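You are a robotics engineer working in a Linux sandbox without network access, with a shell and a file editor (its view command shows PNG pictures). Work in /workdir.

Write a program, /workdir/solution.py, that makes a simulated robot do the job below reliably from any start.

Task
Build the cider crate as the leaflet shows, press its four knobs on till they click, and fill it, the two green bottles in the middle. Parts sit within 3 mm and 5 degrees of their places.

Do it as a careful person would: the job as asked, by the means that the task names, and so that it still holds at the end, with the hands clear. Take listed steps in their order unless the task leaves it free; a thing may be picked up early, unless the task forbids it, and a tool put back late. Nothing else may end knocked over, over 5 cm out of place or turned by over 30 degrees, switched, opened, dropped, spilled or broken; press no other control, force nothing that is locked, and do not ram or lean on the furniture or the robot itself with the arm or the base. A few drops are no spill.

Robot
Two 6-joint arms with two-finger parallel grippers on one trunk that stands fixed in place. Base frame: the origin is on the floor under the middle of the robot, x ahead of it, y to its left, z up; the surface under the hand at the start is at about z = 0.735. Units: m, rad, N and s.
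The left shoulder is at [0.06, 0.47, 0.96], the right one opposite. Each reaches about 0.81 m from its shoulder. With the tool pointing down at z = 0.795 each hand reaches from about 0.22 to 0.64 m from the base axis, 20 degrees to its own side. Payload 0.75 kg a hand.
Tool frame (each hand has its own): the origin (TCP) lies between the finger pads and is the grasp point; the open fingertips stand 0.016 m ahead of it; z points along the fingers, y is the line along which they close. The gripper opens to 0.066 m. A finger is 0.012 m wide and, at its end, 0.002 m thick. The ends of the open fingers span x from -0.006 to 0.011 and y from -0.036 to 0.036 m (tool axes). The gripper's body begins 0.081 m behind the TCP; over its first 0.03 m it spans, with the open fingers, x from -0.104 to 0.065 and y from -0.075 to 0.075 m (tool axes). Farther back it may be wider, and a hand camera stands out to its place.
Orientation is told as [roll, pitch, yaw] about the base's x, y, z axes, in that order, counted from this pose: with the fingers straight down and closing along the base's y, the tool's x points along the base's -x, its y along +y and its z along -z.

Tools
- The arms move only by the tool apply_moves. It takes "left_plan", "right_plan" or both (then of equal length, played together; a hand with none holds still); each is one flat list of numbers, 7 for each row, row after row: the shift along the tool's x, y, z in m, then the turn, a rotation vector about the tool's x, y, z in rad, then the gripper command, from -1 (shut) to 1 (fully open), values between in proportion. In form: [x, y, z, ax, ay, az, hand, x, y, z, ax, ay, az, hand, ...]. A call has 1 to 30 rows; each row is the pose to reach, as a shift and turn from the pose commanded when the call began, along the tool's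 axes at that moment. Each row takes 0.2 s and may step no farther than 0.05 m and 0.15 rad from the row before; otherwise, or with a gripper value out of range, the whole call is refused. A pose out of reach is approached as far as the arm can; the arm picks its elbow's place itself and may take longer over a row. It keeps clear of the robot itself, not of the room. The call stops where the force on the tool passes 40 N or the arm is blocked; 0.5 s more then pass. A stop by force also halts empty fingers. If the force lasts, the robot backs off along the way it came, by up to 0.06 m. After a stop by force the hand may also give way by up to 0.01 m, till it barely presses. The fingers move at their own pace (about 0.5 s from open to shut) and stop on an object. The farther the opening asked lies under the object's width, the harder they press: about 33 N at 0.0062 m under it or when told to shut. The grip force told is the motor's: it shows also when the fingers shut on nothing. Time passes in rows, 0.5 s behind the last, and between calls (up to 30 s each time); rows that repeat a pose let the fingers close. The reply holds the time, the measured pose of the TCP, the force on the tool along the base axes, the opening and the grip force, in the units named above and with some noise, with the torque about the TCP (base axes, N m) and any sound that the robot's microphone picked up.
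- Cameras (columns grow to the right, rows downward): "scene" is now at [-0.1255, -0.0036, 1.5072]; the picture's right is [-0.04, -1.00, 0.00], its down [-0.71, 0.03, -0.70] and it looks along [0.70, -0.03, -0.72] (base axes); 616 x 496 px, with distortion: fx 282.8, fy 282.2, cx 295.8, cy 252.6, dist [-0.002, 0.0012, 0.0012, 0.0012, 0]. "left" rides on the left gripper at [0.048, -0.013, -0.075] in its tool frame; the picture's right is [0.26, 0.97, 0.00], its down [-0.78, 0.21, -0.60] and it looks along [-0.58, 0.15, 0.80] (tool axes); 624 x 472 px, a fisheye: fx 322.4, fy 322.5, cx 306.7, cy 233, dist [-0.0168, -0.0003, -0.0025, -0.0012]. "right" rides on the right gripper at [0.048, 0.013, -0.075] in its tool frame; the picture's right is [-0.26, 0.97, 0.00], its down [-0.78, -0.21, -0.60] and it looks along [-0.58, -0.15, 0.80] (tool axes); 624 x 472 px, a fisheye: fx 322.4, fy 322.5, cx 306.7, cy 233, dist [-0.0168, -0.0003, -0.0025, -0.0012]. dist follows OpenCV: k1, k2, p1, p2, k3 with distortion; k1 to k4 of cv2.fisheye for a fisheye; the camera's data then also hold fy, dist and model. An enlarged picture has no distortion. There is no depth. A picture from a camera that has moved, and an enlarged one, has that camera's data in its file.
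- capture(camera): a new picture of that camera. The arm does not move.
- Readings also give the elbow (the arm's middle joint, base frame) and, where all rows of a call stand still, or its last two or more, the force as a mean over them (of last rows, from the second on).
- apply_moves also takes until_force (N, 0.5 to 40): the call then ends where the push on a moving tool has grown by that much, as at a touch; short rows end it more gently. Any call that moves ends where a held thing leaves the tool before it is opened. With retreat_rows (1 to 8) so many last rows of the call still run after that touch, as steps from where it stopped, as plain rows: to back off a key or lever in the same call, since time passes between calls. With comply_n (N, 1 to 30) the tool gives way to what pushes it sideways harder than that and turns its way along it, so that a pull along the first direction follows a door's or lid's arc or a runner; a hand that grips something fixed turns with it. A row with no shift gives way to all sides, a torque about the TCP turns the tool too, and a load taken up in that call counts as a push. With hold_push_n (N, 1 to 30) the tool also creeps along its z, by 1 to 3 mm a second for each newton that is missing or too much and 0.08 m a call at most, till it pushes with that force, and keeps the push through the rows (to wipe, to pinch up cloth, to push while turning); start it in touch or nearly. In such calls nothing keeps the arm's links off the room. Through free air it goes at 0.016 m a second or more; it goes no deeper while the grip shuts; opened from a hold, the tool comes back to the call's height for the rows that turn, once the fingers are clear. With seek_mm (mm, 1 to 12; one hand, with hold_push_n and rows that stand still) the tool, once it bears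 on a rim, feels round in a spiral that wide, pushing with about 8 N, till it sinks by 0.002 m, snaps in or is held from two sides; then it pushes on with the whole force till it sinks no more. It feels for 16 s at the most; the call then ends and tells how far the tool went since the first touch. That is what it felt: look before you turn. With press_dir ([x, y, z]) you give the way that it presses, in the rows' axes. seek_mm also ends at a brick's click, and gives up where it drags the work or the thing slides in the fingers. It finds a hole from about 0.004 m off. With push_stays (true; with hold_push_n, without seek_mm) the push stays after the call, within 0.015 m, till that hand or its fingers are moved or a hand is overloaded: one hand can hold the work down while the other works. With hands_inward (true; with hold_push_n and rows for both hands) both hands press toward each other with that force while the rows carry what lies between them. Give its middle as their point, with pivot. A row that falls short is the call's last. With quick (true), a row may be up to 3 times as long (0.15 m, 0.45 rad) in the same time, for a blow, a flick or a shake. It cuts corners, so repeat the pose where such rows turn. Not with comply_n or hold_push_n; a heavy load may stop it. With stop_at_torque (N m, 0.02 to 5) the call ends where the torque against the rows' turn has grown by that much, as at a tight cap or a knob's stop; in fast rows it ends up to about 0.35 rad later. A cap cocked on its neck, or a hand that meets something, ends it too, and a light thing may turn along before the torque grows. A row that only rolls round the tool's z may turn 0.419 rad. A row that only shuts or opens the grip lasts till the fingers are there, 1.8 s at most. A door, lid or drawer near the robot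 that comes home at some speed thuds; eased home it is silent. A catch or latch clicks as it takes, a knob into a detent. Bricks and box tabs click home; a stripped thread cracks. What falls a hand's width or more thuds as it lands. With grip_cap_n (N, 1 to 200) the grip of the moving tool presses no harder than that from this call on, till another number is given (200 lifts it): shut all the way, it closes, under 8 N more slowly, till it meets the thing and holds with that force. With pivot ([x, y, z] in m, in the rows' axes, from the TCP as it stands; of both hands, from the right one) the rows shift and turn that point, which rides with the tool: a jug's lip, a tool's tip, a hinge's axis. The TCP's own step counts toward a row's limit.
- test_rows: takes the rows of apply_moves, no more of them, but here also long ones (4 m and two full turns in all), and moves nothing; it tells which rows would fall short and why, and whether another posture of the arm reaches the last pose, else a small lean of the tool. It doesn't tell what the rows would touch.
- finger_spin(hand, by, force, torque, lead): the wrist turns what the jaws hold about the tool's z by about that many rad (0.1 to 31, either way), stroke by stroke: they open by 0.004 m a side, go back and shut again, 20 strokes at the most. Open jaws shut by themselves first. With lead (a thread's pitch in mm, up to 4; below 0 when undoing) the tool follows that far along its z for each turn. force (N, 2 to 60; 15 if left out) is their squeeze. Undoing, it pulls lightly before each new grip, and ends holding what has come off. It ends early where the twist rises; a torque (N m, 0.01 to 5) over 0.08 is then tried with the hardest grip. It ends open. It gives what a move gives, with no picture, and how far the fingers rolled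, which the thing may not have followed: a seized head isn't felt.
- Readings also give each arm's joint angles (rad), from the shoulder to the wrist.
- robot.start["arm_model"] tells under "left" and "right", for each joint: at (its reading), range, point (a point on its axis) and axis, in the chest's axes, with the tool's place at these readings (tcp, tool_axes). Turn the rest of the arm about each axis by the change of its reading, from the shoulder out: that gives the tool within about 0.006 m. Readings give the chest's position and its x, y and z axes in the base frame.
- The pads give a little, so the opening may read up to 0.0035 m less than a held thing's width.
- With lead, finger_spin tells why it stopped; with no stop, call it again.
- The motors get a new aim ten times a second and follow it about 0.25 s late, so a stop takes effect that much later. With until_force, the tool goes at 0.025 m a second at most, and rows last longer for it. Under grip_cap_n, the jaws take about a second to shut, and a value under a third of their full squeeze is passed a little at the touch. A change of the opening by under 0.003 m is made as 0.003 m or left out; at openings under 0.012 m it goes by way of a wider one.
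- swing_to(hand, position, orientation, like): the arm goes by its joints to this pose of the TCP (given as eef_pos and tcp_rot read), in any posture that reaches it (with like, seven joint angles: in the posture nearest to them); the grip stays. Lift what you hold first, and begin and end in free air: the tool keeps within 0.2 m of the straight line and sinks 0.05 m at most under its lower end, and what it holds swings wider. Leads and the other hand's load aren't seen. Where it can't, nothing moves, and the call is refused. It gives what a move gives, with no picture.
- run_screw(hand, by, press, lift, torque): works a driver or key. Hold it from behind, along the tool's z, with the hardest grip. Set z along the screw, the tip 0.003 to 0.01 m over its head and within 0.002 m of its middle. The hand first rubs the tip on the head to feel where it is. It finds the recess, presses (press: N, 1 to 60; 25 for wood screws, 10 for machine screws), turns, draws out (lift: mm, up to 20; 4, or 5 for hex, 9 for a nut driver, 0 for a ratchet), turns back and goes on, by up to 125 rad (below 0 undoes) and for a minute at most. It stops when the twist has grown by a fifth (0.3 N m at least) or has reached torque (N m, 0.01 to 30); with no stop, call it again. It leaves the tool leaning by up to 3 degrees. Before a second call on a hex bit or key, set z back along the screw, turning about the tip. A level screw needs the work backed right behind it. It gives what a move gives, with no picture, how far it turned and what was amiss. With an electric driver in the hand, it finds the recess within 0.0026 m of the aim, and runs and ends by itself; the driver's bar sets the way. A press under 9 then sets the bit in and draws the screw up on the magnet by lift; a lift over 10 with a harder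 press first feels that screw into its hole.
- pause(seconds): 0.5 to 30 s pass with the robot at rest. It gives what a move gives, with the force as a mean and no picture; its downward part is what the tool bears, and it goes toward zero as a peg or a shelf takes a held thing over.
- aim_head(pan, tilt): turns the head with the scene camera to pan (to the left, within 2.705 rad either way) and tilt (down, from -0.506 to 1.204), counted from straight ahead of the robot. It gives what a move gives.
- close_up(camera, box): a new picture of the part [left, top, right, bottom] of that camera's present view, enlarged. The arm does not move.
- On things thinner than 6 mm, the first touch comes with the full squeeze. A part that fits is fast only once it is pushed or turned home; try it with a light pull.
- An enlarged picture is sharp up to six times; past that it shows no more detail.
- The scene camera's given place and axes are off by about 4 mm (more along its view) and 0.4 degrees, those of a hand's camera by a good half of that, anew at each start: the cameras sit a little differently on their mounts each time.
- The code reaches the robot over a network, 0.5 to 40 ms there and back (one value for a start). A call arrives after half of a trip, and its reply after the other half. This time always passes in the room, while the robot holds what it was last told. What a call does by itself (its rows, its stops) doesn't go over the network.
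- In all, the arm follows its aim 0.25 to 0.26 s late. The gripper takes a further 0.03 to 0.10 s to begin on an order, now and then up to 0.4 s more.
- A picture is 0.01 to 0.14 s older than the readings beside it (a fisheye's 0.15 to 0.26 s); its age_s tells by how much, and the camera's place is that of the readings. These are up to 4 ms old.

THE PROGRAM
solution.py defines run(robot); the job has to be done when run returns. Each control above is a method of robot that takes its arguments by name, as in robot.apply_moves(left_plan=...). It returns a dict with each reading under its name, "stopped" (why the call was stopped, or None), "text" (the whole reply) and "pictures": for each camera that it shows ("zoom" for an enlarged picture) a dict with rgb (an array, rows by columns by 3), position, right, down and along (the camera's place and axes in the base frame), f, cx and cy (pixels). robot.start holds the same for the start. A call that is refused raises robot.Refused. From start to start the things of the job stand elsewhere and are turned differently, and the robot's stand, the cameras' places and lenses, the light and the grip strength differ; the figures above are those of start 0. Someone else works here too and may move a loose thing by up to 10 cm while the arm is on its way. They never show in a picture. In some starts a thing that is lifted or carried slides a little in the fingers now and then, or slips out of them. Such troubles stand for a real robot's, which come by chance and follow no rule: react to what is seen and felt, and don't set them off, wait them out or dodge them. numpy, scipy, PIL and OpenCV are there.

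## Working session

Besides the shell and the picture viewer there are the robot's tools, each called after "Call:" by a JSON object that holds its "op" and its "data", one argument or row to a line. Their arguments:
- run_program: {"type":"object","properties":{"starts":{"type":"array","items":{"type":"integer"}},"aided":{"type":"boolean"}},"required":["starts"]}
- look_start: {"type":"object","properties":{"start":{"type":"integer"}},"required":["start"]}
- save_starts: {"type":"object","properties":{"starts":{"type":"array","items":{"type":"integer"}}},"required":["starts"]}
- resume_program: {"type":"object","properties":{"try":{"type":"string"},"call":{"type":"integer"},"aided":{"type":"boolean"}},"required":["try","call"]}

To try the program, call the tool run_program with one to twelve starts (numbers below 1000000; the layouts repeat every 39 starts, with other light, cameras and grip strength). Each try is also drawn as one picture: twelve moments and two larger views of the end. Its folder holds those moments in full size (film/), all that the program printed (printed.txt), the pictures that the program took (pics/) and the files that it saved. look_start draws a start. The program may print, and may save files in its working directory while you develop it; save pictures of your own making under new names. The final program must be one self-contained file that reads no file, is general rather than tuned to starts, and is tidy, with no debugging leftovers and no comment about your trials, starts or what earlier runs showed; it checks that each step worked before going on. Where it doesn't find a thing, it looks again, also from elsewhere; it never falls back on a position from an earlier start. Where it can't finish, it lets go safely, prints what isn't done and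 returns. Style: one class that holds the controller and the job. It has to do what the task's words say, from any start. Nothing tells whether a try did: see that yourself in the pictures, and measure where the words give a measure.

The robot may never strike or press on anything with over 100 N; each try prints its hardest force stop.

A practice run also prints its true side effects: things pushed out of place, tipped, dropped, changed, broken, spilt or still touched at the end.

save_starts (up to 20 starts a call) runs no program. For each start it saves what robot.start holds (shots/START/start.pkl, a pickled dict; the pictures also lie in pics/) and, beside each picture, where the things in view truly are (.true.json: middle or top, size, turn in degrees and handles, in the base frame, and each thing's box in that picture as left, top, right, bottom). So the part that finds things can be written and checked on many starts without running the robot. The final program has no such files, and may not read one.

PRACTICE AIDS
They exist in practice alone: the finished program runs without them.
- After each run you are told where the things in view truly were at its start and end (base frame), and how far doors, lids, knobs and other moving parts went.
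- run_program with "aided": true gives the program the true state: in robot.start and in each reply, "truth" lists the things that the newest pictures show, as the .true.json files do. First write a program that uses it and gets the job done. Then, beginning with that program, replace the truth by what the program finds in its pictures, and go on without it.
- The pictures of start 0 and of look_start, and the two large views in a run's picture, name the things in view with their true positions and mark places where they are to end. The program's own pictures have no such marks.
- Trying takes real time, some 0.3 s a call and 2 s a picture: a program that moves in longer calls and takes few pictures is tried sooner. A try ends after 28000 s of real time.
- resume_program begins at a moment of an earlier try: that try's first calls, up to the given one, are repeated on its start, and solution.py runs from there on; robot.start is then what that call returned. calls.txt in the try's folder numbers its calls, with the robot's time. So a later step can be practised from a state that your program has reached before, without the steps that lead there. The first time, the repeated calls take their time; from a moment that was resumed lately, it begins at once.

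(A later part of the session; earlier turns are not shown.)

```bash
cd /workdir
dev/lg 018 566 900 ' rows | ROWS ' 150 | sed -E 's/(WAY.*lean [0-9]+) .*/\1/; s/ sd \[[^]]*\]//; s/hand \[[^]]*\] \[[^]]*\]//; s/REFUTED.*//' | head -90; ls runs/018_start0/look* | tail -4
```

```text
[566 830s] PRESS 32 knob -6.3 [3.3 4.5 37.6]
[571 834s] look r  29/40 0.69 all 708/1118 
[571 834s] crate [-5.7 -5. -0.] [0. 0. -17.6] 92/134 0.49
[571 834s] knob [-4.7 -7.5 -0.2] [-4.9 1.9 -17.6] 45/68 0.63
[571 834s] WAY right bottle (6, -0.068, -0.034) cost 0.7 lean 38
[574 841s] look r  25/31 0.66 all 149/289 
[574 841s] bottle [-0.3 0.3 0.] [-0. -0. -0.1] 32/45 0.73
[577 845s] lower 3 calls, ends [-0.5 1.6 -0.8] [1.4 6.3 2.4]
[583 856s] look r  17/31 0.48 all 712/1210 
[583 856s] crate [-0.1 0. -0.] [0. 0. -0.1] 92/134 0.49
[583 856s] bottle [3.2 2. 3.2] [24.8 -28.6 -1.9] 66/109 0.52
[597 872s] lower 14 calls, ends [2.6 0.6 0.9] [4.4 -6.9 0.3]
[602 876s] look r  31/43 0.71 all 840/1238 
[602 876s] crate [0. -0. -0.] [0. -0. -0.4] 86/126 0.54
[602 876s] bottle [1.6 -1.7 0.6] [0.4 -10.8 -0.4] 81/95 0.75
[602 876s] WAY right bottle (6, 0, -0.034) cost 0.4 lean 30
[604 881s] look r  28/36 0.74 all 184/281 
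[604 881s] bottle [1.2 -0.2 0.] [-0. 0. 0.] 32/46 0.64
[607 885s] lower 3 calls, ends [-0.1 -1.1 -0.1] [-2.6 -0. -2.5]
[613 895s] look r  12/22 0.46 all 847/1292 
[613 895s] crate [-0.1 -0.1 -0.] [0. 0. 0.2] 114/155 0.53
[613 895s] bottle [4.5 1.8 -4.1] [-14.4 -13. -0.9] 46/101 0.37
[615 895s] look r  13/22 0.51 all 858/1285 
[615 895s] crate [0. -0. -0.] [0. 0. -0.1] 113/155 0.53
[615 895s] bottle [-1.7 1.3 1.4] [11.8 -9.8 14.] 46/96 0.38
[615 895s] TROUBLE RuntimeError('a bottle is not where it was')
[621 904s] SURVEY new [] gone [] moved [('crate', [1.2, 4.0]), ('bottle', [6.6, 3.8]), ('bottle', [6.4, 2.8]), ('bottle', [3.9, 0.3]), ('bottle', [5.6
[621 904s] WAY right bottle (6, 0, -0.034) cost 0.1 lean 29
[625 914s] look r  13/26 0.43 all 834/1256 
[625 914s] crate [-0.5 -0.3 -0.] [0. 0. 0.1] 112/155 0.52
[625 914s] bottle [0.3 5. -0.8] [7.7 11.6 3.9] 71/114 0.53
[639 930s] lower 14 calls, ends [2.9 1.3 1.8] [3.4 -6. -2.3]
[644 934s] look r  25/36 0.71 all 896/1291 
[644 934s] crate [0.2 0.1 -0.] [0. -0. -0.3] 118/162 0.59
[644 934s] bottle [1.1 -0.1 1.7] [6.9 -5. -0.3] 63/84 0.74
[644 934s] WAY right bottle (6, -0.068, 0.034) cost 0.4 lean 30
[647 941s] look r  24/27 0.81 all 330/600 
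[647 941s] bottle [-3.1 2.7 0.] [0. -0. -0.] 36/47 0.75
[651 946s] lower 4 calls, ends [0.2 -0.3 -0.3] [3.2 -0.8 7.5]
[657 956s] look r  16/25 0.60 all 888/1486 
[657 956s] crate [-0. -0.1 -0.] [0. -0. -0.5] 87/134 0.53
[657 956s] bottle [-1.4 -1.2 4.1] [9. -4.7 -11.2] 63/113 0.47
[677 979s] lower 20 calls, ends [1.8 1.2 2.4] [3.4 -6.2 1.8]
[682 984s] look r  30/40 0.69 all 1000/1521
[682 984s] crate [0.1 0.1 -0.] [0. 0. -0.1] 80/137 0.48
[682 984s] bottle [0.7 1.8 1.9] [2.9 -2.8 -0.1] 76/91 0.78
[682 984s] WAY right bottle (6, 0.068, -0.034) cost 0.2 lean 20
[684 987s] look r  23/26 0.82 all 224/311 
[684 987s] bottle [-1.2 0.2 0.] [-0. -0. 0.1] 41/46 0.85
[687 991s] lower 3 calls, ends [-0.4 -0.4 0.7] [-2.7 -1.9 0.2]
[692 998s] look r  10/19 0.47 all 839/1334 
[692 998s] crate [-0.2 0. -0.] [0. -0. 1.4] 108/177 0.53
[692 998s] bottle [3.2 4.1 2.] [16.8 -13.5 4.3] 55/91 0.56
[708 1017s] lower 16 calls, ends [2. 2.2 1.7] [6. -4.1 -0.8]
[713 1020s] look r  20/28 0.70 all 834/1270 
[713 1020s] crate [0.3 0.1 -0.] [-0. -0. 1.4] 109/176 0.54
[713 1020s] bottle [1.3 0.7 0.5] [7.4 -11.3 1.4] 70/96 0.73
[713 1020s] WAY right bottle (6, 0, 0.034) cost 0.4 lean 30
[716 1027s] look r  27/35 0.61 all 87/105
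[716 1027s] bottle [0.6 -0.3 0.] [0. -0. 0.] 44/52 0.82
[719 1031s] lower 3 calls, ends [0.3 -1.6 -1.2] [2.8 -0. -2.9]
[725 1039s] look r  8/21 0.35 all 649/1140 
[725 1039s] crate [-0.1 -0.2 -0.] [0. 0. -1.7] 81/133 0.51
[725 1039s] bottle [-7.2 1.9 5.2] [8.2 53.9 -8.8] 42/104 0.29
[727 1039s] look r  8/21 0.35 all 653/1114 
[727 1039s] crate [0.1 -0. -0.] [0. 0. 0.] 81/133 0.55
[727 1039s] bottle [-4.3 0.7 1.] [-1.2 14. -2.1] 43/95 0.46
[727 1039s] TROUBLE RuntimeError('a bottle is not where it was')
runs/018_start0/look_0713.jpg
runs/018_start0/look_0716.jpg
runs/018_start0/look_0725.jpg
runs/018_start0/look_0727.jpg
```

```bash
cd /workdir; ls; wc -l src/*.py dev/*.py
```

```text
dev
lay
mont.py
pics
runs
shots
solution.py
src
start0
sv
v
   548 src/p1_geometry.py
   106 src/p2_finding.py
   224 src/p3_arms.py
   128 src/p4_kit.py
   621 src/p5_job.py
    61 dev/base.py
    65 dev/dbg.py
    18 dev/e1.py
    33 dev/e2.py
    27 dev/e3.py
    17 dev/e4.py
     8 dev/ed.py
    20 dev/f1.py
    13 dev/f2.py
    13 dev/f3.py
    41 dev/kin.py
    20 dev/lay.py
     7 dev/m1.py
     5 dev/m2.py
    10 dev/m3.py
     6 dev/mk.py
    23 dev/mklay.py
   349 dev/old_p4.py
    11 dev/plot.py
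  1627 dev/sol.py
    22 dev/t1.py
    24 dev/t2.py
    48 dev/t3.py
    24 dev/t4.py
    26 dev/t5.py
    21 dev/t6.py
    25 dev/t7.py
    36 dev/t8.py
    22 dev/t9.py
    18 dev/u1.py
    26 dev/u2.py
    20 dev/u3.py
    22 dev/u4.py
    17 dev/u5.py
    14 dev/u6.py
    20 dev/viz.py
    30 dev/x1.py
    21 dev/x2.py
    21 dev/x3.py
    31 dev/x4.py
  4489 total
```

```bash
cd /workdir; cat src/p5_job.py
```

```text
# ---------------------------------------------------------------- the job

ON_TABLE = np.array([1, 1, 0.02, 0.05, 0.05, 8])    # a spread, scaled by that of the position
IN_HAND = np.array([0.003, 0.0008, 0.003, 0.02, 0.06, 0.02])        # along the tool's axes
IN_CRATE = np.array([0.002, 0.002, 0.002, 0.03, 0.03, 0.02])
LOOKOUTS = [(0.47, 0.3), (0.44, 0.5), (0.42, 0.12), (0.3, 0.35)]     # on either side of the table


class CrateBuilder:
    """Keeps the model of the table and of both arms, and does the job with it."""

    def __init__(self, robot):
        self.robot = robot
        self.things = []
        self.crate = body_of(SHAPES["crate"], pose(), "crate")
        self.head = self.head_belief = self.lens = self.table = None
        self.stations = {}
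        self.fresh = False                  # whether nothing has been moved since the last survey
        self.setbacks = 0                   # since the last part went into its place
        self.site_grips = {site.name: grips_in_crate(site.kind, site.pose, site.step) for site in SITES}
        self.arms = {name: self.new_arm(name) for name in HANDS}
        self.note(robot.start)

    def new_arm(self, name):
        start = self.robot.start
        hand = body_of(None, pose())
        return Record(
            name=name, shoulder=np.add(start["chest position"], start["arm_model"][name]["point"][1]),
            errors=np.zeros(len(ERROR_SPREAD)), doubt=np.diag(ERROR_SPREAD ** 2), last_look=pose(),
            command=None, headings=np.ones(6), trims=np.zeros((2, 6)),
            grip=FULL_OPENING, held=None, load=0.0, mount=None, hand=hand,
            links=[body_of(link_shape(UPPER_ARM, 0.045), pose()),
                   body_of(link_shape(FOREARM, 0.036), pose()), hand])

    # ------------------------------------------------------------ moving

    def note(self, reply):
        """Take in the readings of a reply."""
        for name, arm in self.arms.items():
            axes = Rotation.from_euler("xyz", reply[name + "_tcp_rot"]).as_matrix() @ DOWN
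            arm.reading = pose(reply[name + "_eef_pos"], axes)
            arm.joints = joints_of(arm, arm.reading)
            arm.opening = reply[name + "_opening"]
            arm.force = np.array(reply[name + "_contact_force"])
            self.update_links(arm)

    def update_links(self, arm):
        arm.links[0].pose, arm.links[1].pose, _ = link_poses(arm, arm.joints + arm.errors[:6])
        arm.hand.pose = true_tool(arm, arm.joints, arm.errors)
        arm.hand.shape = hand_shape(round(1000 * arm.opening, 1))
        ride_along(self.things)

    def swing(self, arm, command):
        """Go by the joints to a commanded pose; rows are counted from it afterwards."""
        orientation = Rotation.from_matrix(command[:3, :3] @ DOWN).as_euler("xyz")
        reply = self.robot.swing_to(hand=arm.name, position=command[:3, 3].tolist(),
                                    orientation=orientation.tolist())
        self.note(reply)
        arm.command = arm.reading if reply["stopped"] else command

    def send(self, arm, commands, **options):
        """Command a series of poses, in as many rows and calls as that takes."""
        poses = [arm.command]
        for command in commands:
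            start, step = poses[-1], twist(inverse(poses[-1]) @ command)
            count = 1 + int(max(length(step[:3]) / 0.045, length(step[3:]) / 0.13))
            poses += [start @ untwist(step * (k + 1) / count) for k in range(count)]
        for first in range(1, len(poses), 22):
            chunk, back = poses[first:first + 22], inverse(arm.command)
            rows = [(*twist(back @ command), 2 * arm.grip / FULL_OPENING - 1) for command in chunk]
            reply = self.robot.apply_moves(**{arm.name + "_plan": np.ravel(rows).tolist()}, **options)
            self.note(reply)
            arm.command = chunk[-1]
            if reply["stopped"]:
                holding = arm.joints + joint_lag(arm, arm.joints[None], 0, arm.load)[0]
                self.swing(arm, link_poses(arm, holding)[2])
                break
        return reply

    def follow(self, arm, joints, free=True, push=0.0):
        """Take the arm through rows of joint readings, leading each joint by what it will lag.

        In free air, what the joints still miss at the end trims that lead for later moves.
        """
        for _ in range(10):
            rows = slowed(arm.joints, joints) if arm.load > HEAVY else joints
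            rows, last, headings = np.vstack([rows, rows[-1], rows[-1]]), arm.joints, []
            for row in rows:
                moving = np.abs(row - last) > 0.0012
                arm.headings = np.where(moving, np.sign(row - last), arm.headings)
                last = np.where(moving, row, last)
                headings.append(arm.headings)
            headings = np.array(headings)
            aims = rows + joint_lag(arm, rows, headings, arm.load - push)
            aims += np.where(headings > 0, arm.trims[1], arm.trims[0])
            aims[:, 2] = np.maximum(aims[:, 2], CRANK + 0.15)
            reply = self.send(arm, link_poses(arm, aims)[2])
            if not reply["stopped"] or arm.load < HEAVY or arm.joints[2] > STRETCHED:
                break
            joints = joints[length(joints - arm.joints).argmin():]
        if reply["stopped"]:
            raise RuntimeError(f"the {arm.name} arm was stopped: {reply['stopped']}")
        if free:
            gains = 0.6 + 0.25 * np.outer((-1, 1), arm.headings)
            arm.trims = np.clip(arm.trims + gains * (joints[-1] - arm.joints), -0.04, 0.04)
        return reply

    def move(self, arm, goal, free=True):
        self.follow(arm, joints_for(arm, sweep(arm, arm.hand.pose, goal, 0.012)), free)

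    def lower(self, arm, frame, goal, stops, span):
        """Ease a frame on the tool down onto its goal, and return how far above it it ended.

        stops are pairs of a height and of how far off the frame may be there, sideways. With
        None for that, it may be touching something, and is not pulled into line.
        """
        trims = arm.trims
        for height, slack in stops:
            for _ in range(5 if slack else 1):
                self.follow(arm, [gentle_joints(arm, frame, raised(goal, height), span)])
                if not slack:
                    arm.trims = np.clip(arm.trims, trims - 0.005, trims + 0.005)
                here = arm.hand.pose @ frame
                miss = (here - goal)[:3, 3]
                if miss[2] > height + 0.007:
                    arm.trims = trims
                    return miss[2]
                if slack and length(miss[:2]) + span * abs(wrap(yaw_of(here) - yaw_of(goal))) < slack:
                    break
            if slack:
                trims = arm.trims
        arm.trims = trims
        return miss[2]

    def set_grip(self, arm, opening):
        arm.grip = min(opening, FULL_OPENING)
        self.send(arm, [arm.command])

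    def other(self, arm):
        return self.arms[HANDS[arm.name == HANDS[0]]]

    def others(self, thing):
        """The things that are neither this one nor riding on it."""
        return [other for other in self.things
                if other is not thing and (thing is None or other.carrier is not thing)]

    def route(self, arm, start, goal, thing=None, seat=None):
        """The best way up, across and down between two poses, or None if there is none."""
        maps = height_maps(self.others(thing))
        load = np.zeros((0, 3)) if thing is None else carry(seat, skin(thing.shape))
        opening = max(arm.opening, arm.grip) if thing is None else KIT[thing.kind].width
        best, least, weight = None, np.inf, 0 if thing is None else KIT[thing.kind].weight
        for lift, reach in product((0, 0.02, 0.045, 0.075, 0.11, 0.15, 0.19), (0.575, EASY_REACH, 0.48)):
            level = max(start[2, 3], goal[2, 3]) + lift
            corners = [start, raised(start, level - start[2, 3]), raised(goal, level - goal[2, 3]), goal]
            legs = [sweep(arm, a, b, 0.012) for a, b in zip(corners, corners[1:])]
            path = np.concatenate([legs[0], legs[0][-1:], legs[1], legs[1][-1:], legs[2]])
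            limits = [length(wrist_of(arm, end)) - 0.8 * length(path[:, :3, 3] - end[:3, 3]) for end in (start, goal)]
            path = within_reach(arm, path, np.maximum(reach, np.maximum(*limits)))
            gone = [length(path[:, :3, 3] - end[:3, 3]) for end in (start, goal)]
            cost = (3 * length(np.diff(path[:, :3, 3], axis=0)).sum() + strain(arm, path[1:], weight).mean())
            if cost >= least or np.abs(np.diff(joints_for(arm, path), axis=0)).max() > 0.35:
                continue
            points = np.concatenate([arm_points(arm, path, opening), carry(path, load)], 1)
            under_way = np.minimum(*[length(path[:, :2, 3] - end[:2, 3]) for end in (start, goal)])
            points[..., 2] -= np.minimum(0.5 * under_way, 0.014)[:, None]
            crowd = crowding(maps, points)
            cost += np.where(np.minimum(*gone) < 0.015, np.minimum(crowd, 3), crowd).sum()
            if cost < least:
                best, least = path, cost
        return best

    def travel(self, arm, goal):
        path = self.route(arm, arm.hand.pose, goal, arm.held, arm.held and arm.held.seat)
        if path is None:
            raise RuntimeError(f"the {arm.name} arm has no way to {goal[:3, 3].round(3)}")
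        self.follow(arm, joints_for(arm, path[::-2][::-1]))

    def rest_pose(self, arm):
        return tool_at(arm.shoulder + (0.2, 0.08 * np.sign(arm.shoulder[1]), 0.08), 0.0)

    def park(self, arm):
        if length(arm.hand.pose[:3, 3] - self.rest_pose(arm)[:3, 3]) > 0.05:
            self.travel(arm, self.rest_pose(arm))

    # ------------------------------------------------------------ seeing

    def view(self, picture, body, mount):
        return Record(picture=picture, body=body, mount=mount, things=self.things,
                      image=cv2.GaussianBlur(picture["rgb"].astype(np.float32), (0, 0), 0.7),
                      robot=[link for arm in self.arms.values() for link in arm.links])

    def hand_view(self, arm):
        picture = self.robot.capture(camera=arm.name)["pictures"][arm.name]
        if arm.mount is None:
            arm.mount = inverse(arm.reading) @ camera_pose(picture)
        return self.view(picture, arm.hand, arm.mount)

    def scene_view(self, points):
        """A close-up from the head that takes in these points."""
        pixels = project(self.lens, carry(inverse(self.head.pose), points))
        low, high, whole = pixels.min(0), pixels.max(0), np.array(self.lens["rgb"].shape[1::-1])
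        size = whole * np.clip(((high - low + 8) / whole).max(), 1 / 6, 1)
        corner = np.clip((low + high - size) / 2, 0, whole - size)
        reply = self.robot.close_up(camera="scene", box=[int(v) for v in (*corner, *(corner + size))])
        return self.view(reply["pictures"]["zoom"], self.head, pose())

    def table_views(self):
        return [self.scene_view([(x, y, z) for x, z in ((0.2, TABLE), (0.82, TABLE + 0.18)) for y in band])
                for band in ((0.1, 0.7), (-0.25, 0.3), (-0.7, -0.1))]

    def all_of(self, kind):
        return [thing for thing in self.things if thing.kind == kind]

    def parts(self):
        return [thing for thing in self.things if thing.kind not in ("rack", "leaflet")]

    def forget(self, thing):
        self.things[:] = self.others(thing)

    def settle(self, views, thing, spread, reach=16):
        """Fit one thing on the table, with whatever rides on it, to the views."""
        group = [other for other in self.things if other is thing or other.carrier is thing]
        ride_along(group)
        return fit_poses(views, group, [belief(thing, spread * ON_TABLE)], (reach,))

    def search(self, views, kind):
        """Add things of a kind that show in the views and are not known yet."""
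        if len(self.all_of(kind)) == KIT[kind].count:
            return
        beds = (RACK_BED, 0.0) if kind == "divider" else (0.0,)
        for bed, place in product(beds, sightings(views, kind, self.table, KIT[kind].count + 3)):
            thing = body_of(SHAPES.get(kind, SHAPES["brown"]), raised(place, bed), kind)
            tops = height_maps([other for other in self.things if other.kind != "rack"])[0]
            self.things.append(thing)
            if kind == "bottle":
                thing.glass = glass_colour(views, thing)
                thing.shape = SHAPES[thing.glass]
            if kind == "leaflet":
                self.settle(views, thing, 0.006 * np.array([5, 1, 1, 1, 1, 1]), 50)
            fit = self.settle(views, thing, 0.006)
            inside = carry(thing.pose, 0.8 * thing.shape.points)
            if not confirmed(fit, thing) or (inside[:, 2] < read_map(tops, inside)).mean() > 0.1:
                self.forget(thing)
            if len(self.all_of(kind)) == KIT[kind].count:
                break

    def find_crate(self, views):
        """Find the crate by its colour, or else near where it was, with what is built on it."""
        last, group = self.crate.pose, [thing for thing in self.things if thing.carrier is self.crate]
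        self.forget(self.crate)
        places = sightings(views, "crate", self.table, 3)
        self.things += [self.crate, *group]
        shifts = sorted(product(np.arange(-0.12, 0.13, 0.03), repeat=2), key=length)
        for place in places + [shifted(last, (x, y, 0)) for x, y in shifts if group]:
            self.crate.pose = upright(*place[:3, 3], yaw_of(last) + wrap(yaw_of(place) - yaw_of(last), np.pi))
            self.settle(views, self.crate, 0.012, 36)
            if confirmed(self.settle(views, self.crate, 0.003), self.crate):
                return
        self.crate.pose = last
        ride_along(self.things)
        raise RuntimeError("the crate is not to be seen")

    def missing(self):
        return [kind for kind in PHASES if len(self.all_of(kind)) < KIT[kind].count]

    def survey(self):
        """Check the whole table from the head, and look for whatever is gone or not yet known."""
        for arm in self.arms.values():
            self.park(arm)
        views = self.table_views()
        if self.table is None:
            self.table = table_top(views)
        for thing in self.parts():
            if not thing.carrier and thing is not self.crate and refuted(self.settle(views, thing, 0.003), thing):
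                self.forget(thing)
        self.search(views, "leaflet")
        if not self.all_of("crate") or not (self.crate.carrier or confirmed(self.settle(views, self.crate, 0.003), self.crate)):
            self.find_crate(views)
        for kind in ("long", "short", "divider", "bottle", "knob"):
            self.search(views, kind)
            standing = [thing for thing in self.parts() if not thing.carrier]
            fit_poses(views, self.parts(), [self.head_belief] + [belief(thing, 0.004 * ON_TABLE) for thing in standing], ())
< truncated lines 286-353 >
...pose)
        arm.doubt = arm.doubt + gain @ (settled - doubt) @ gain.T
        for thing in self.things:
            if thing.carrier:
                thing.seat = inverse(thing.carrier.pose) @ thing.pose
        self.update_links(arm)
        return Record(views=views, **vars(fit))

    def check(self, fit, needed):
        """Make sure that a look showed the needed things, and left none of the others in doubt."""
        for thing in self.parts():
            if any(thing is other for other in needed):
                gone = refuted(fit, thing) or not (self.fresh or confirmed(fit, thing))
            else:
                gone = (not self.fresh and not thing.carrier and refuted(fit, thing) and
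                        refuted(self.settle(fit.views, thing, 0.003), thing))
            if gone:
                if not thing.carrier and thing is not self.crate:
                    self.forget(thing)
                raise RuntimeError(f"a {thing.kind} is not where it was")

    # ------------------------------------------------------------ planning

    def open_sites(self):
        taken = {thing.site for thing in self.things}
        return [site for site in SITES if site.name not in taken]

    def loose(self, site):
        """The things that could go to a site; one that is in hand comes before all others."""
        things = [thing for thing in self.all_of(site.kind) if thing.glass == site.glass and not thing.site]
        return [thing for thing in things if thing.carrier] or things

    def effort(self, arm, spec, tools, costs, rise, maps):
        """Add to the costs of tool poses their strain, also higher by rise, and their want of room."""
        costs = costs + np.maximum(*[strain(arm, raised(tools, height), spec.weight) for height in (0, rise)])
        best = np.argsort(costs)[:min(170, np.isfinite(costs).sum())]
        result = np.full(len(tools), np.inf)
        result[best] = costs[best] + crowding(maps, arm_points(arm, tools[best], spec.width + FINGER_ROOM))
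        return result

    def plan(self, thing, goals, rise, penalties=0.0):
        """The ways to bring a thing to one of the goals in a single go; if it is held, in that grip."""
        spec, turns = KIT[thing.kind], turns_of(thing.kind)
        maps = height_maps(self.others(thing))
        near = height_maps(self.things) if thing is self.crate else maps
        ends = (goals[:, None] @ turns).reshape(-1, 4, 4)
        penalties = np.repeat(np.broadcast_to(penalties, len(goals)), len(turns))
        clear, holds = spec.top - spec.grip + 0.03, []
        for arm in self.arms.values():
            if arm.held is thing:
                holds.append((arm, inverse(thing.seat), 0.0))
            elif not thing.carrier:
                for grip, cost in zip(*grips_for(thing.kind)):
                    take = self.effort(arm, spec, thing.pose @ turns @ grip, cost, clear, near)
                    holds += [(arm, turns[take.argmin()] @ grip, take.min())] * bool(np.isfinite(take.min()))
        ways = []
        for arm, grip, cost in holds:
            give = self.effort(arm, spec, ends @ grip, penalties, max(rise, clear), maps)
            ways.append(Record(arm=arm, thing=thing, spec=spec, grip=grip, site=None, goal=ends[give.argmin()],
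                               rise=rise, choice=give.argmin() // len(turns), cost=cost + give.min()))
        return [way for way in ways if np.isfinite(way.cost)]

    def clearance(self, thing):
        """How far a thing has to rise straight up to be clear of what is round it."""
        points = carry(thing.pose, skin(thing.shape))
        return max(0.025, (read_map(height_maps(self.others(thing))[1], points) - points[:, 2]).max() + HOVER)

    def best_way(self, ways):
        """The cheapest of the ways for which the arm has routes, or None.

        After setbacks chance has a say as well, so that a way that fails is not tried for ever.
        """
        luck = np.random.default_rng(self.setbacks).random(len(ways)) * max(self.setbacks - 1, 0)
        for index in np.argsort([way.cost for way in ways] + luck)[:12]:
            way = ways[index]
            arm, start = way.arm, way.thing.pose @ way.grip
            legs = [(raised(start, 0 if arm.held else self.clearance(way.thing)),
                     raised(way.goal @ way.grip, max(way.rise, 0.025)), way.thing, inverse(way.grip))]
            legs += [(arm.hand.pose, raised(start, way.spec.top - way.spec.grip + 0.03))] * (not arm.held)
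            if all(self.route(arm, *leg) is not None for leg in legs):
                return way
        return None

    def ways_in(self, sites):
        """Ways to bring a loose thing straight to one of the sites, which are all alike."""
        goals = self.crate.pose @ np.array([site.pose for site in sites])
        ways = [way for thing in self.loose(sites[0])
                for way in self.plan(thing, goals, sites[0].entries[0] + HOVER)]
        for way in ways:
            way.site = sites[way.choice]
        return ways

    def site_effort(self, arm, site, frames, tops=None):
        return rough_effort(arm, site.kind, frames, *self.site_grips[site.name], site.entries[0] + HOVER, tops)

    def ways_aside(self, thing, sites, keep_clear=()):
        """Ways to a free spot from which the thing can later go to the sites with ease."""
        spots = spots_on(self.table, thing.shape, 0.025, 1 if thing.kind in ROUND else 6)
        crates = [body_of(SHAPES["crate"], frame, "crate") for frame in (*self.stations.values(), *keep_clear)]
        spots = spots[~np.any([in_the_way(thing, spots, other) for other in self.things + crates], 0)]
        station = self.stations[PHASES[thing.kind]][None]
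        onward = np.min([np.mean([self.site_effort(arm, site, station).clip(0, 6) for site in sites]) +
                         (np.maximum(np.abs(length(spots[:, :2, 3] - arm.shoulder[:2]) - 0.42) - 0.05, 0) / 0.06) ** 2
                         for arm in self.arms.values()], 0)
        return self.plan(thing, spots, HOVER, onward + 2 * length(spots[:, :2, 3] - thing.pose[:2, 3]))

    def clearing_cost(self, frames, phase):
        """For crate poses, the cost of moving what will still be in the way when a phase begins."""
        return sum(in_the_way(self.crate, frames, other) * HANDLING.get(other.kind, HOPELESS)
                   for other in self.others(self.crate) if PHASES.get(other.kind, phase) >= phase)

    def choose_stations(self):
        """Where the crate is to stand in each phase, so that the rest of the job costs least."""
        frames = np.concatenate([self.crate.pose[None], spots_on(self.table, self.crate.shape, 0.018, 12)])
        tops, arms = height_maps(self.others(self.crate))[0], list(self.arms.values())
        phases = {}
        for site in self.open_sites():
            phases.setdefault(PHASES[site.kind], []).append(site)
        onward, choices = np.zeros(len(frames)), {}
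        for phase, sites in reversed(phases.items()):
            staying = onward
            for site in sites:
                stock = np.reshape([thing.pose for thing in self.loose(site)], (-1, 4, 4))
                beyond = [(rough_effort(arm, site.kind, stock, *all_grips(site.kind)) > 4).sum() / max(len(stock), 1) for arm in arms]
                staying = staying + np.min([self.site_effort(arm, site, frames, tops) + share * HANDLING.get(site.kind, HOPELESS)
                                            for arm, share in zip(arms, beyond)], 0)
            grips = grips_in_crate("crate", pose(), sites[0].step)
            lifting = np.array([rough_effort(arm, "crate", frames, *grips, 0.06, tops) for arm in arms])
            arriving = (lifting + self.clearing_cost(frames, phase) + staying +
                        2 * length(frames[:, :2, 3] - self.crate.pose[:2, 3]))
            moving = HANDLING["crate"] + lifting + arriving.min(1)[:, None]
            choices[phase] = np.where(staying <= moving.min(0), np.arange(len(frames)), arriving.argmin(1)[moving.argmin(0)])
            onward = np.minimum(staying, moving.min(0))
        index = 0
        for phase in phases:
            index = choices[phase][index]
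            self.stations[phase] = frames[index]

    # ------------------------------------------------------------ handling

    def pick(self, way):
        """Grip a thing and lift it clear."""
        arm, thing, spec = way.arm, way.thing, way.spec
        rise, pads = spec.top - spec.grip, pose((0, 0, 0.008))
        arm.grip = spec.width + 2 * FINGER_ROOM
        self.travel(arm, raised(thing.pose @ way.grip, rise + 0.03))
        self.check(self.look(arm, [belief(thing, 0.003 * ON_TABLE)]), [thing])
        arm.grip = spec.width + FINGER_ROOM
        stops = [(rise + 0.008, 0.004), (0.007, 0.0025), (0.0, 0.002)]
        if self.lower(arm, pads, thing.pose @ way.grip @ pads, stops, 0.03) > 0.005:
            raise RuntimeError(f"the fingers did not get down round a {thing.kind}")
        self.set_grip(arm, 0.0)
        if not -0.005 < arm.opening - spec.width < 0.003:
            raise RuntimeError(f"the fingers closed to {arm.opening:.4f} m on a {thing.kind}")
        lift = self.clearance(thing)
        arm.held, thing.carrier, thing.seat = thing, arm.hand, inverse(way.grip)
        arm.load = sum(KIT[other.kind].weight for other in self.things if other is thing or other.carrier is thing)
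        self.move(arm, raised(arm.hand.pose, lift))

    def release(self, arm):
        """Let go, and lift the hand clear."""
        spec = KIT[arm.held.kind]
        arm.held.carrier, arm.held, arm.load = None, None, 0.0
        self.follow(arm, [arm.joints], free=False)
        self.set_grip(arm, spec.width + FINGER_ROOM)
        self.move(arm, raised(arm.hand.pose, spec.top - spec.grip + 0.03))

    def set_down(self, way, base, target):
        """Measure the held thing over its target on the base, and ease it down; again if it sticks."""
        arm, thing = way.arm, way.thing
        entries = way.site.entries if way.site else []
        stops = [(way.rise - HOVER + height, slack) for height, slack in ((0.008, 0.002), (0.004, 0.001 if entries else 0.002))]
        height = stops[-1][0]
        while height > 0:
            close = any(-0.004 < height - entry < 0.013 for entry in entries)
            height = max(height - (0.003 if close else 0.01), -0.002)
            stops.append((height, None))
        bodies = [thing, base] if way.site else [thing]
        for _ in range(4):
            for doubt in (1, 4):
                beliefs = [belief(arm.hand, doubt * IN_HAND, thing)] + [belief(body, 0.002 * ON_TABLE) for body in bodies[1:]]
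                fit = self.look(arm, beliefs, np.concatenate([carry(body.pose, body.shape.points) for body in bodies]))
                if confirmed(fit, thing):
                    break
            self.check(fit, bodies if way.site else [])
            if self.lower(arm, thing.seat, base.pose @ target, stops, thing.shape.high[0]) < 0.005:
                return
            self.move(arm, raised(base.pose @ target, way.rise) @ inverse(thing.seat))
        raise RuntimeError(f"a {thing.kind} does not go down")

    def press(self, arm):
        pass

    def transfer(self, way):
        """Take a thing to its place in the crate, or to a spot on the table."""
        arm, thing, site = way.arm, way.thing, way.site
        base = self.crate if site else body_of(None, pose())
        target = inverse(base.pose) @ way.goal
        self.park(self.other(arm))
        if not arm.held:
            self.pick(way)
        self.travel(arm, raised(way.goal, max(way.rise, 0.025)) @ inverse(thing.seat))
        self.set_down(way, base, target)
        if site and site.kind == "knob":
            self.press(arm)
        thing.pose = base.pose @ target
        self.release(arm)
        self.fresh = False
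        beliefs = [belief(thing, IN_CRATE, base), belief(base, 0.002 * ON_TABLE)] if site else [belief(thing, 0.003 * ON_TABLE)]
        fit = self.look(arm, beliefs, np.concatenate([carry(part.pose, part.shape.points) for part in self.parts()]))
        if site:
            thing.carrier, thing.seat, thing.site = base, target, site.name
            self.setbacks = 0
        ride_along(self.things)
        self.check(fit, [])

    def recover(self):
        """After trouble: let go of what is not held well, lift the hands clear and look anew."""
        for arm in self.arms.values():
            thing = arm.held
            if thing and arm.opening < 0.6 * KIT[thing.kind].width:
                thing.carrier, arm.held, arm.load = None, None, 0.0
                thing.pose = upright(*thing.pose[:2, 3], TABLE, yaw_of(thing.pose))
                ride_along(self.things)
            if not arm.held:
                self.set_grip(arm, max(arm.grip, arm.opening + FINGER_ROOM))
            lift = self.clearance(arm.held) if arm.held else 0.05
            if arm.hand.pose[2, 3] < TABLE + 0.25:
                self.move(arm, within_reach(arm, raised(arm.hand.pose, lift), 0.592))
        self.survey()

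    # ------------------------------------------------------------ the order of work

    def take(self, ways):
        way = self.best_way(ways)
        if way:
            self.transfer(way)
        return bool(way)

    def set_aside(self, things, keep_clear=()):
        sites = self.open_sites()
        if not self.take([way for thing in things for way in self.ways_aside(
                thing, [site for site in sites if site.kind == thing.kind], keep_clear)]):
            raise RuntimeError(f"there is no way to move a {things[0].kind}")

    def advance(self):
        """Do the next single thing that the job needs."""
        self.look_around()
        sites = self.open_sites()
        sites = [site for site in sites if site.step == sites[0].step]
        phase = PHASES[sites[0].kind]
        if phase not in self.stations:
            self.choose_stations()
        station = self.stations[phase]
        off = inverse(station) @ self.crate.pose
        if self.crate.carrier or length(off[:3, 3]) > 0.015 or abs(wrap(yaw_of(off), np.pi)) > 0.12:
            blocking = [other for other in self.others(self.crate)
                        if other.kind in HANDLING and in_the_way(self.crate, station, other)]
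            if blocking:
                self.set_aside(blocking, [station])
            elif not self.take(self.plan(self.crate, station[None], HOVER)):
                raise RuntimeError("there is no way to move the crate")
            return
        if sites[0].kind == "bottle":
            stock = np.mean([thing.pose[:3, 3] for site in sites for thing in self.loose(site)], 0)
            shoulder = min((arm.shoulder for arm in self.arms.values()), key=lambda point: length(point - stock))
            sites = [max(sites, key=lambda site: length((self.crate.pose @ site.pose)[:3, 3] - shoulder))]
        if not self.take(self.ways_in(sites)):
            self.set_aside(self.loose(sites[0]))
```

```bash
cd /workdir; sed -n 283,356p src/p5_job.py
```

```text
            self.search(views, kind)
            standing = [thing for thing in self.parts() if not thing.carrier]
            fit_poses(views, self.parts(), [self.head_belief] + [belief(thing, 0.004 * ON_TABLE) for thing in standing], ())
        self.place_rack()
        self.fresh = True

    def place_rack(self):
        """The rack is known by the two dividers that stand in it."""
        places = [thing.pose for thing in self.all_of("divider") if not thing.carrier]
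        if len(places) == 2 and length((places[0] - places[1])[:3, 3]) < 0.06:
            self.things[:] = [thing for thing in self.things if thing.kind != "rack"]
            middle = (places[0] + places[1])[:2, 3] / 2
            self.things.append(body_of(SHAPES["rack"], upright(*middle, TABLE, yaw_of(places[0])), "rack"))

    def look_around(self):
        """Search with the hands' cameras for what the head cannot see."""
        for (x, y), arm in product(LOOKOUTS, sorted(self.arms.values(), key=lambda arm: arm.shoulder[1])):
            if self.missing():
                self.park(self.other(arm))
                self.travel(arm, tool_at((x, y * np.sign(arm.shoulder[1]), 1.0), 0.0, 0.15))
                views = self.look(arm).views
                for kind in self.missing():
                    self.search(views, kind)
        if self.missing():
            raise RuntimeError(f"a {self.missing()[0]} is not to be found")

    def start_up(self):
        """Swing the arms out of the head's sight, find the things and learn the cameras' errors."""
        for arm in self.arms.values():
            self.swing(arm, self.rest_pose(arm))
        self.robot.aim_head(pan=0.0, tilt=0.92)
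        self.lens = self.robot.capture(camera="scene")["pictures"]["scene"]
        self.head = body_of(None, camera_pose(self.lens))
        self.head_belief = belief(self.head, (0.004, 0.004, 0.006, 0.007, 0.007, 0.007))
        self.survey()
        for arm in self.arms.values():
            self.travel(arm, tool_at(arm.shoulder * (1, 0.75, 1) + (0.26, 0, 0.04), 0.0))
            self.find_mount(arm)
            self.look(arm)
            self.park(arm)

    def find_mount(self, arm):
        """Measure where the camera sits on the hand, from the open fingers in its picture."""
        view = self.hand_view(arm)
        camera = body_of(None, arm.hand.pose @ arm.mount)
        view.body, view.mount, view.things = camera, pose(), []
        fit_poses([view], [arm.hand], [belief(camera, [0.003] * 3 + [0.004] * 3)], (24, 10))
        arm.mount = inverse(arm.hand.pose) @ camera.pose

    def look(self, arm, beliefs=(), scene=None):
        """Measure the hand, and the things that have beliefs, against all that is in sight.

        The hand's own camera is used, and the head's as well if there are points to aim it at.
        What is seen of the hand corrects the arm's errors, as in a Kalman filter.
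        """
        moved = twist(inverse(arm.last_look) @ arm.reading)
        keep = np.exp(-(length(moved[:3]) + 0.2 * length(moved[3:])) / 0.12)
        fading = np.ones(len(arm.errors))
        fading[PASSING] = keep
        arm.errors = arm.errors * fading
        arm.doubt = arm.doubt * np.outer(fading, fading) + np.diag((1 - fading ** 2) * ERROR_SPREAD ** 2)
        arm.last_look = arm.reading
        self.update_links(arm)
        views = [self.hand_view(arm)] + ([] if scene is None else [self.scene_view(scene)])
        slopes = error_slopes(arm)
        doubt, before = slopes @ arm.doubt @ slopes.T, arm.hand.pose
        reach = int(np.clip(900 * np.sqrt(np.trace(doubt[3:, 3:])), 18, 50))
        fit = fit_poses(views, [*self.parts(), arm.hand], [belief(arm.hand, doubt), *beliefs], (reach, 12))
        gain = arm.doubt @ slopes.T @ np.linalg.inv(doubt)
        settled = fit.scatter[id(arm.hand)] + np.diag([0.0004] * 3 + [0.002] * 3) ** 2
        arm.errors = arm.errors + gain @ twist(inverse(before) @ arm.hand.pose)
        arm.doubt = arm.doubt + gain @ (settled - doubt) @ gain.T
        for thing in self.things:
            if thing.carrier:
```

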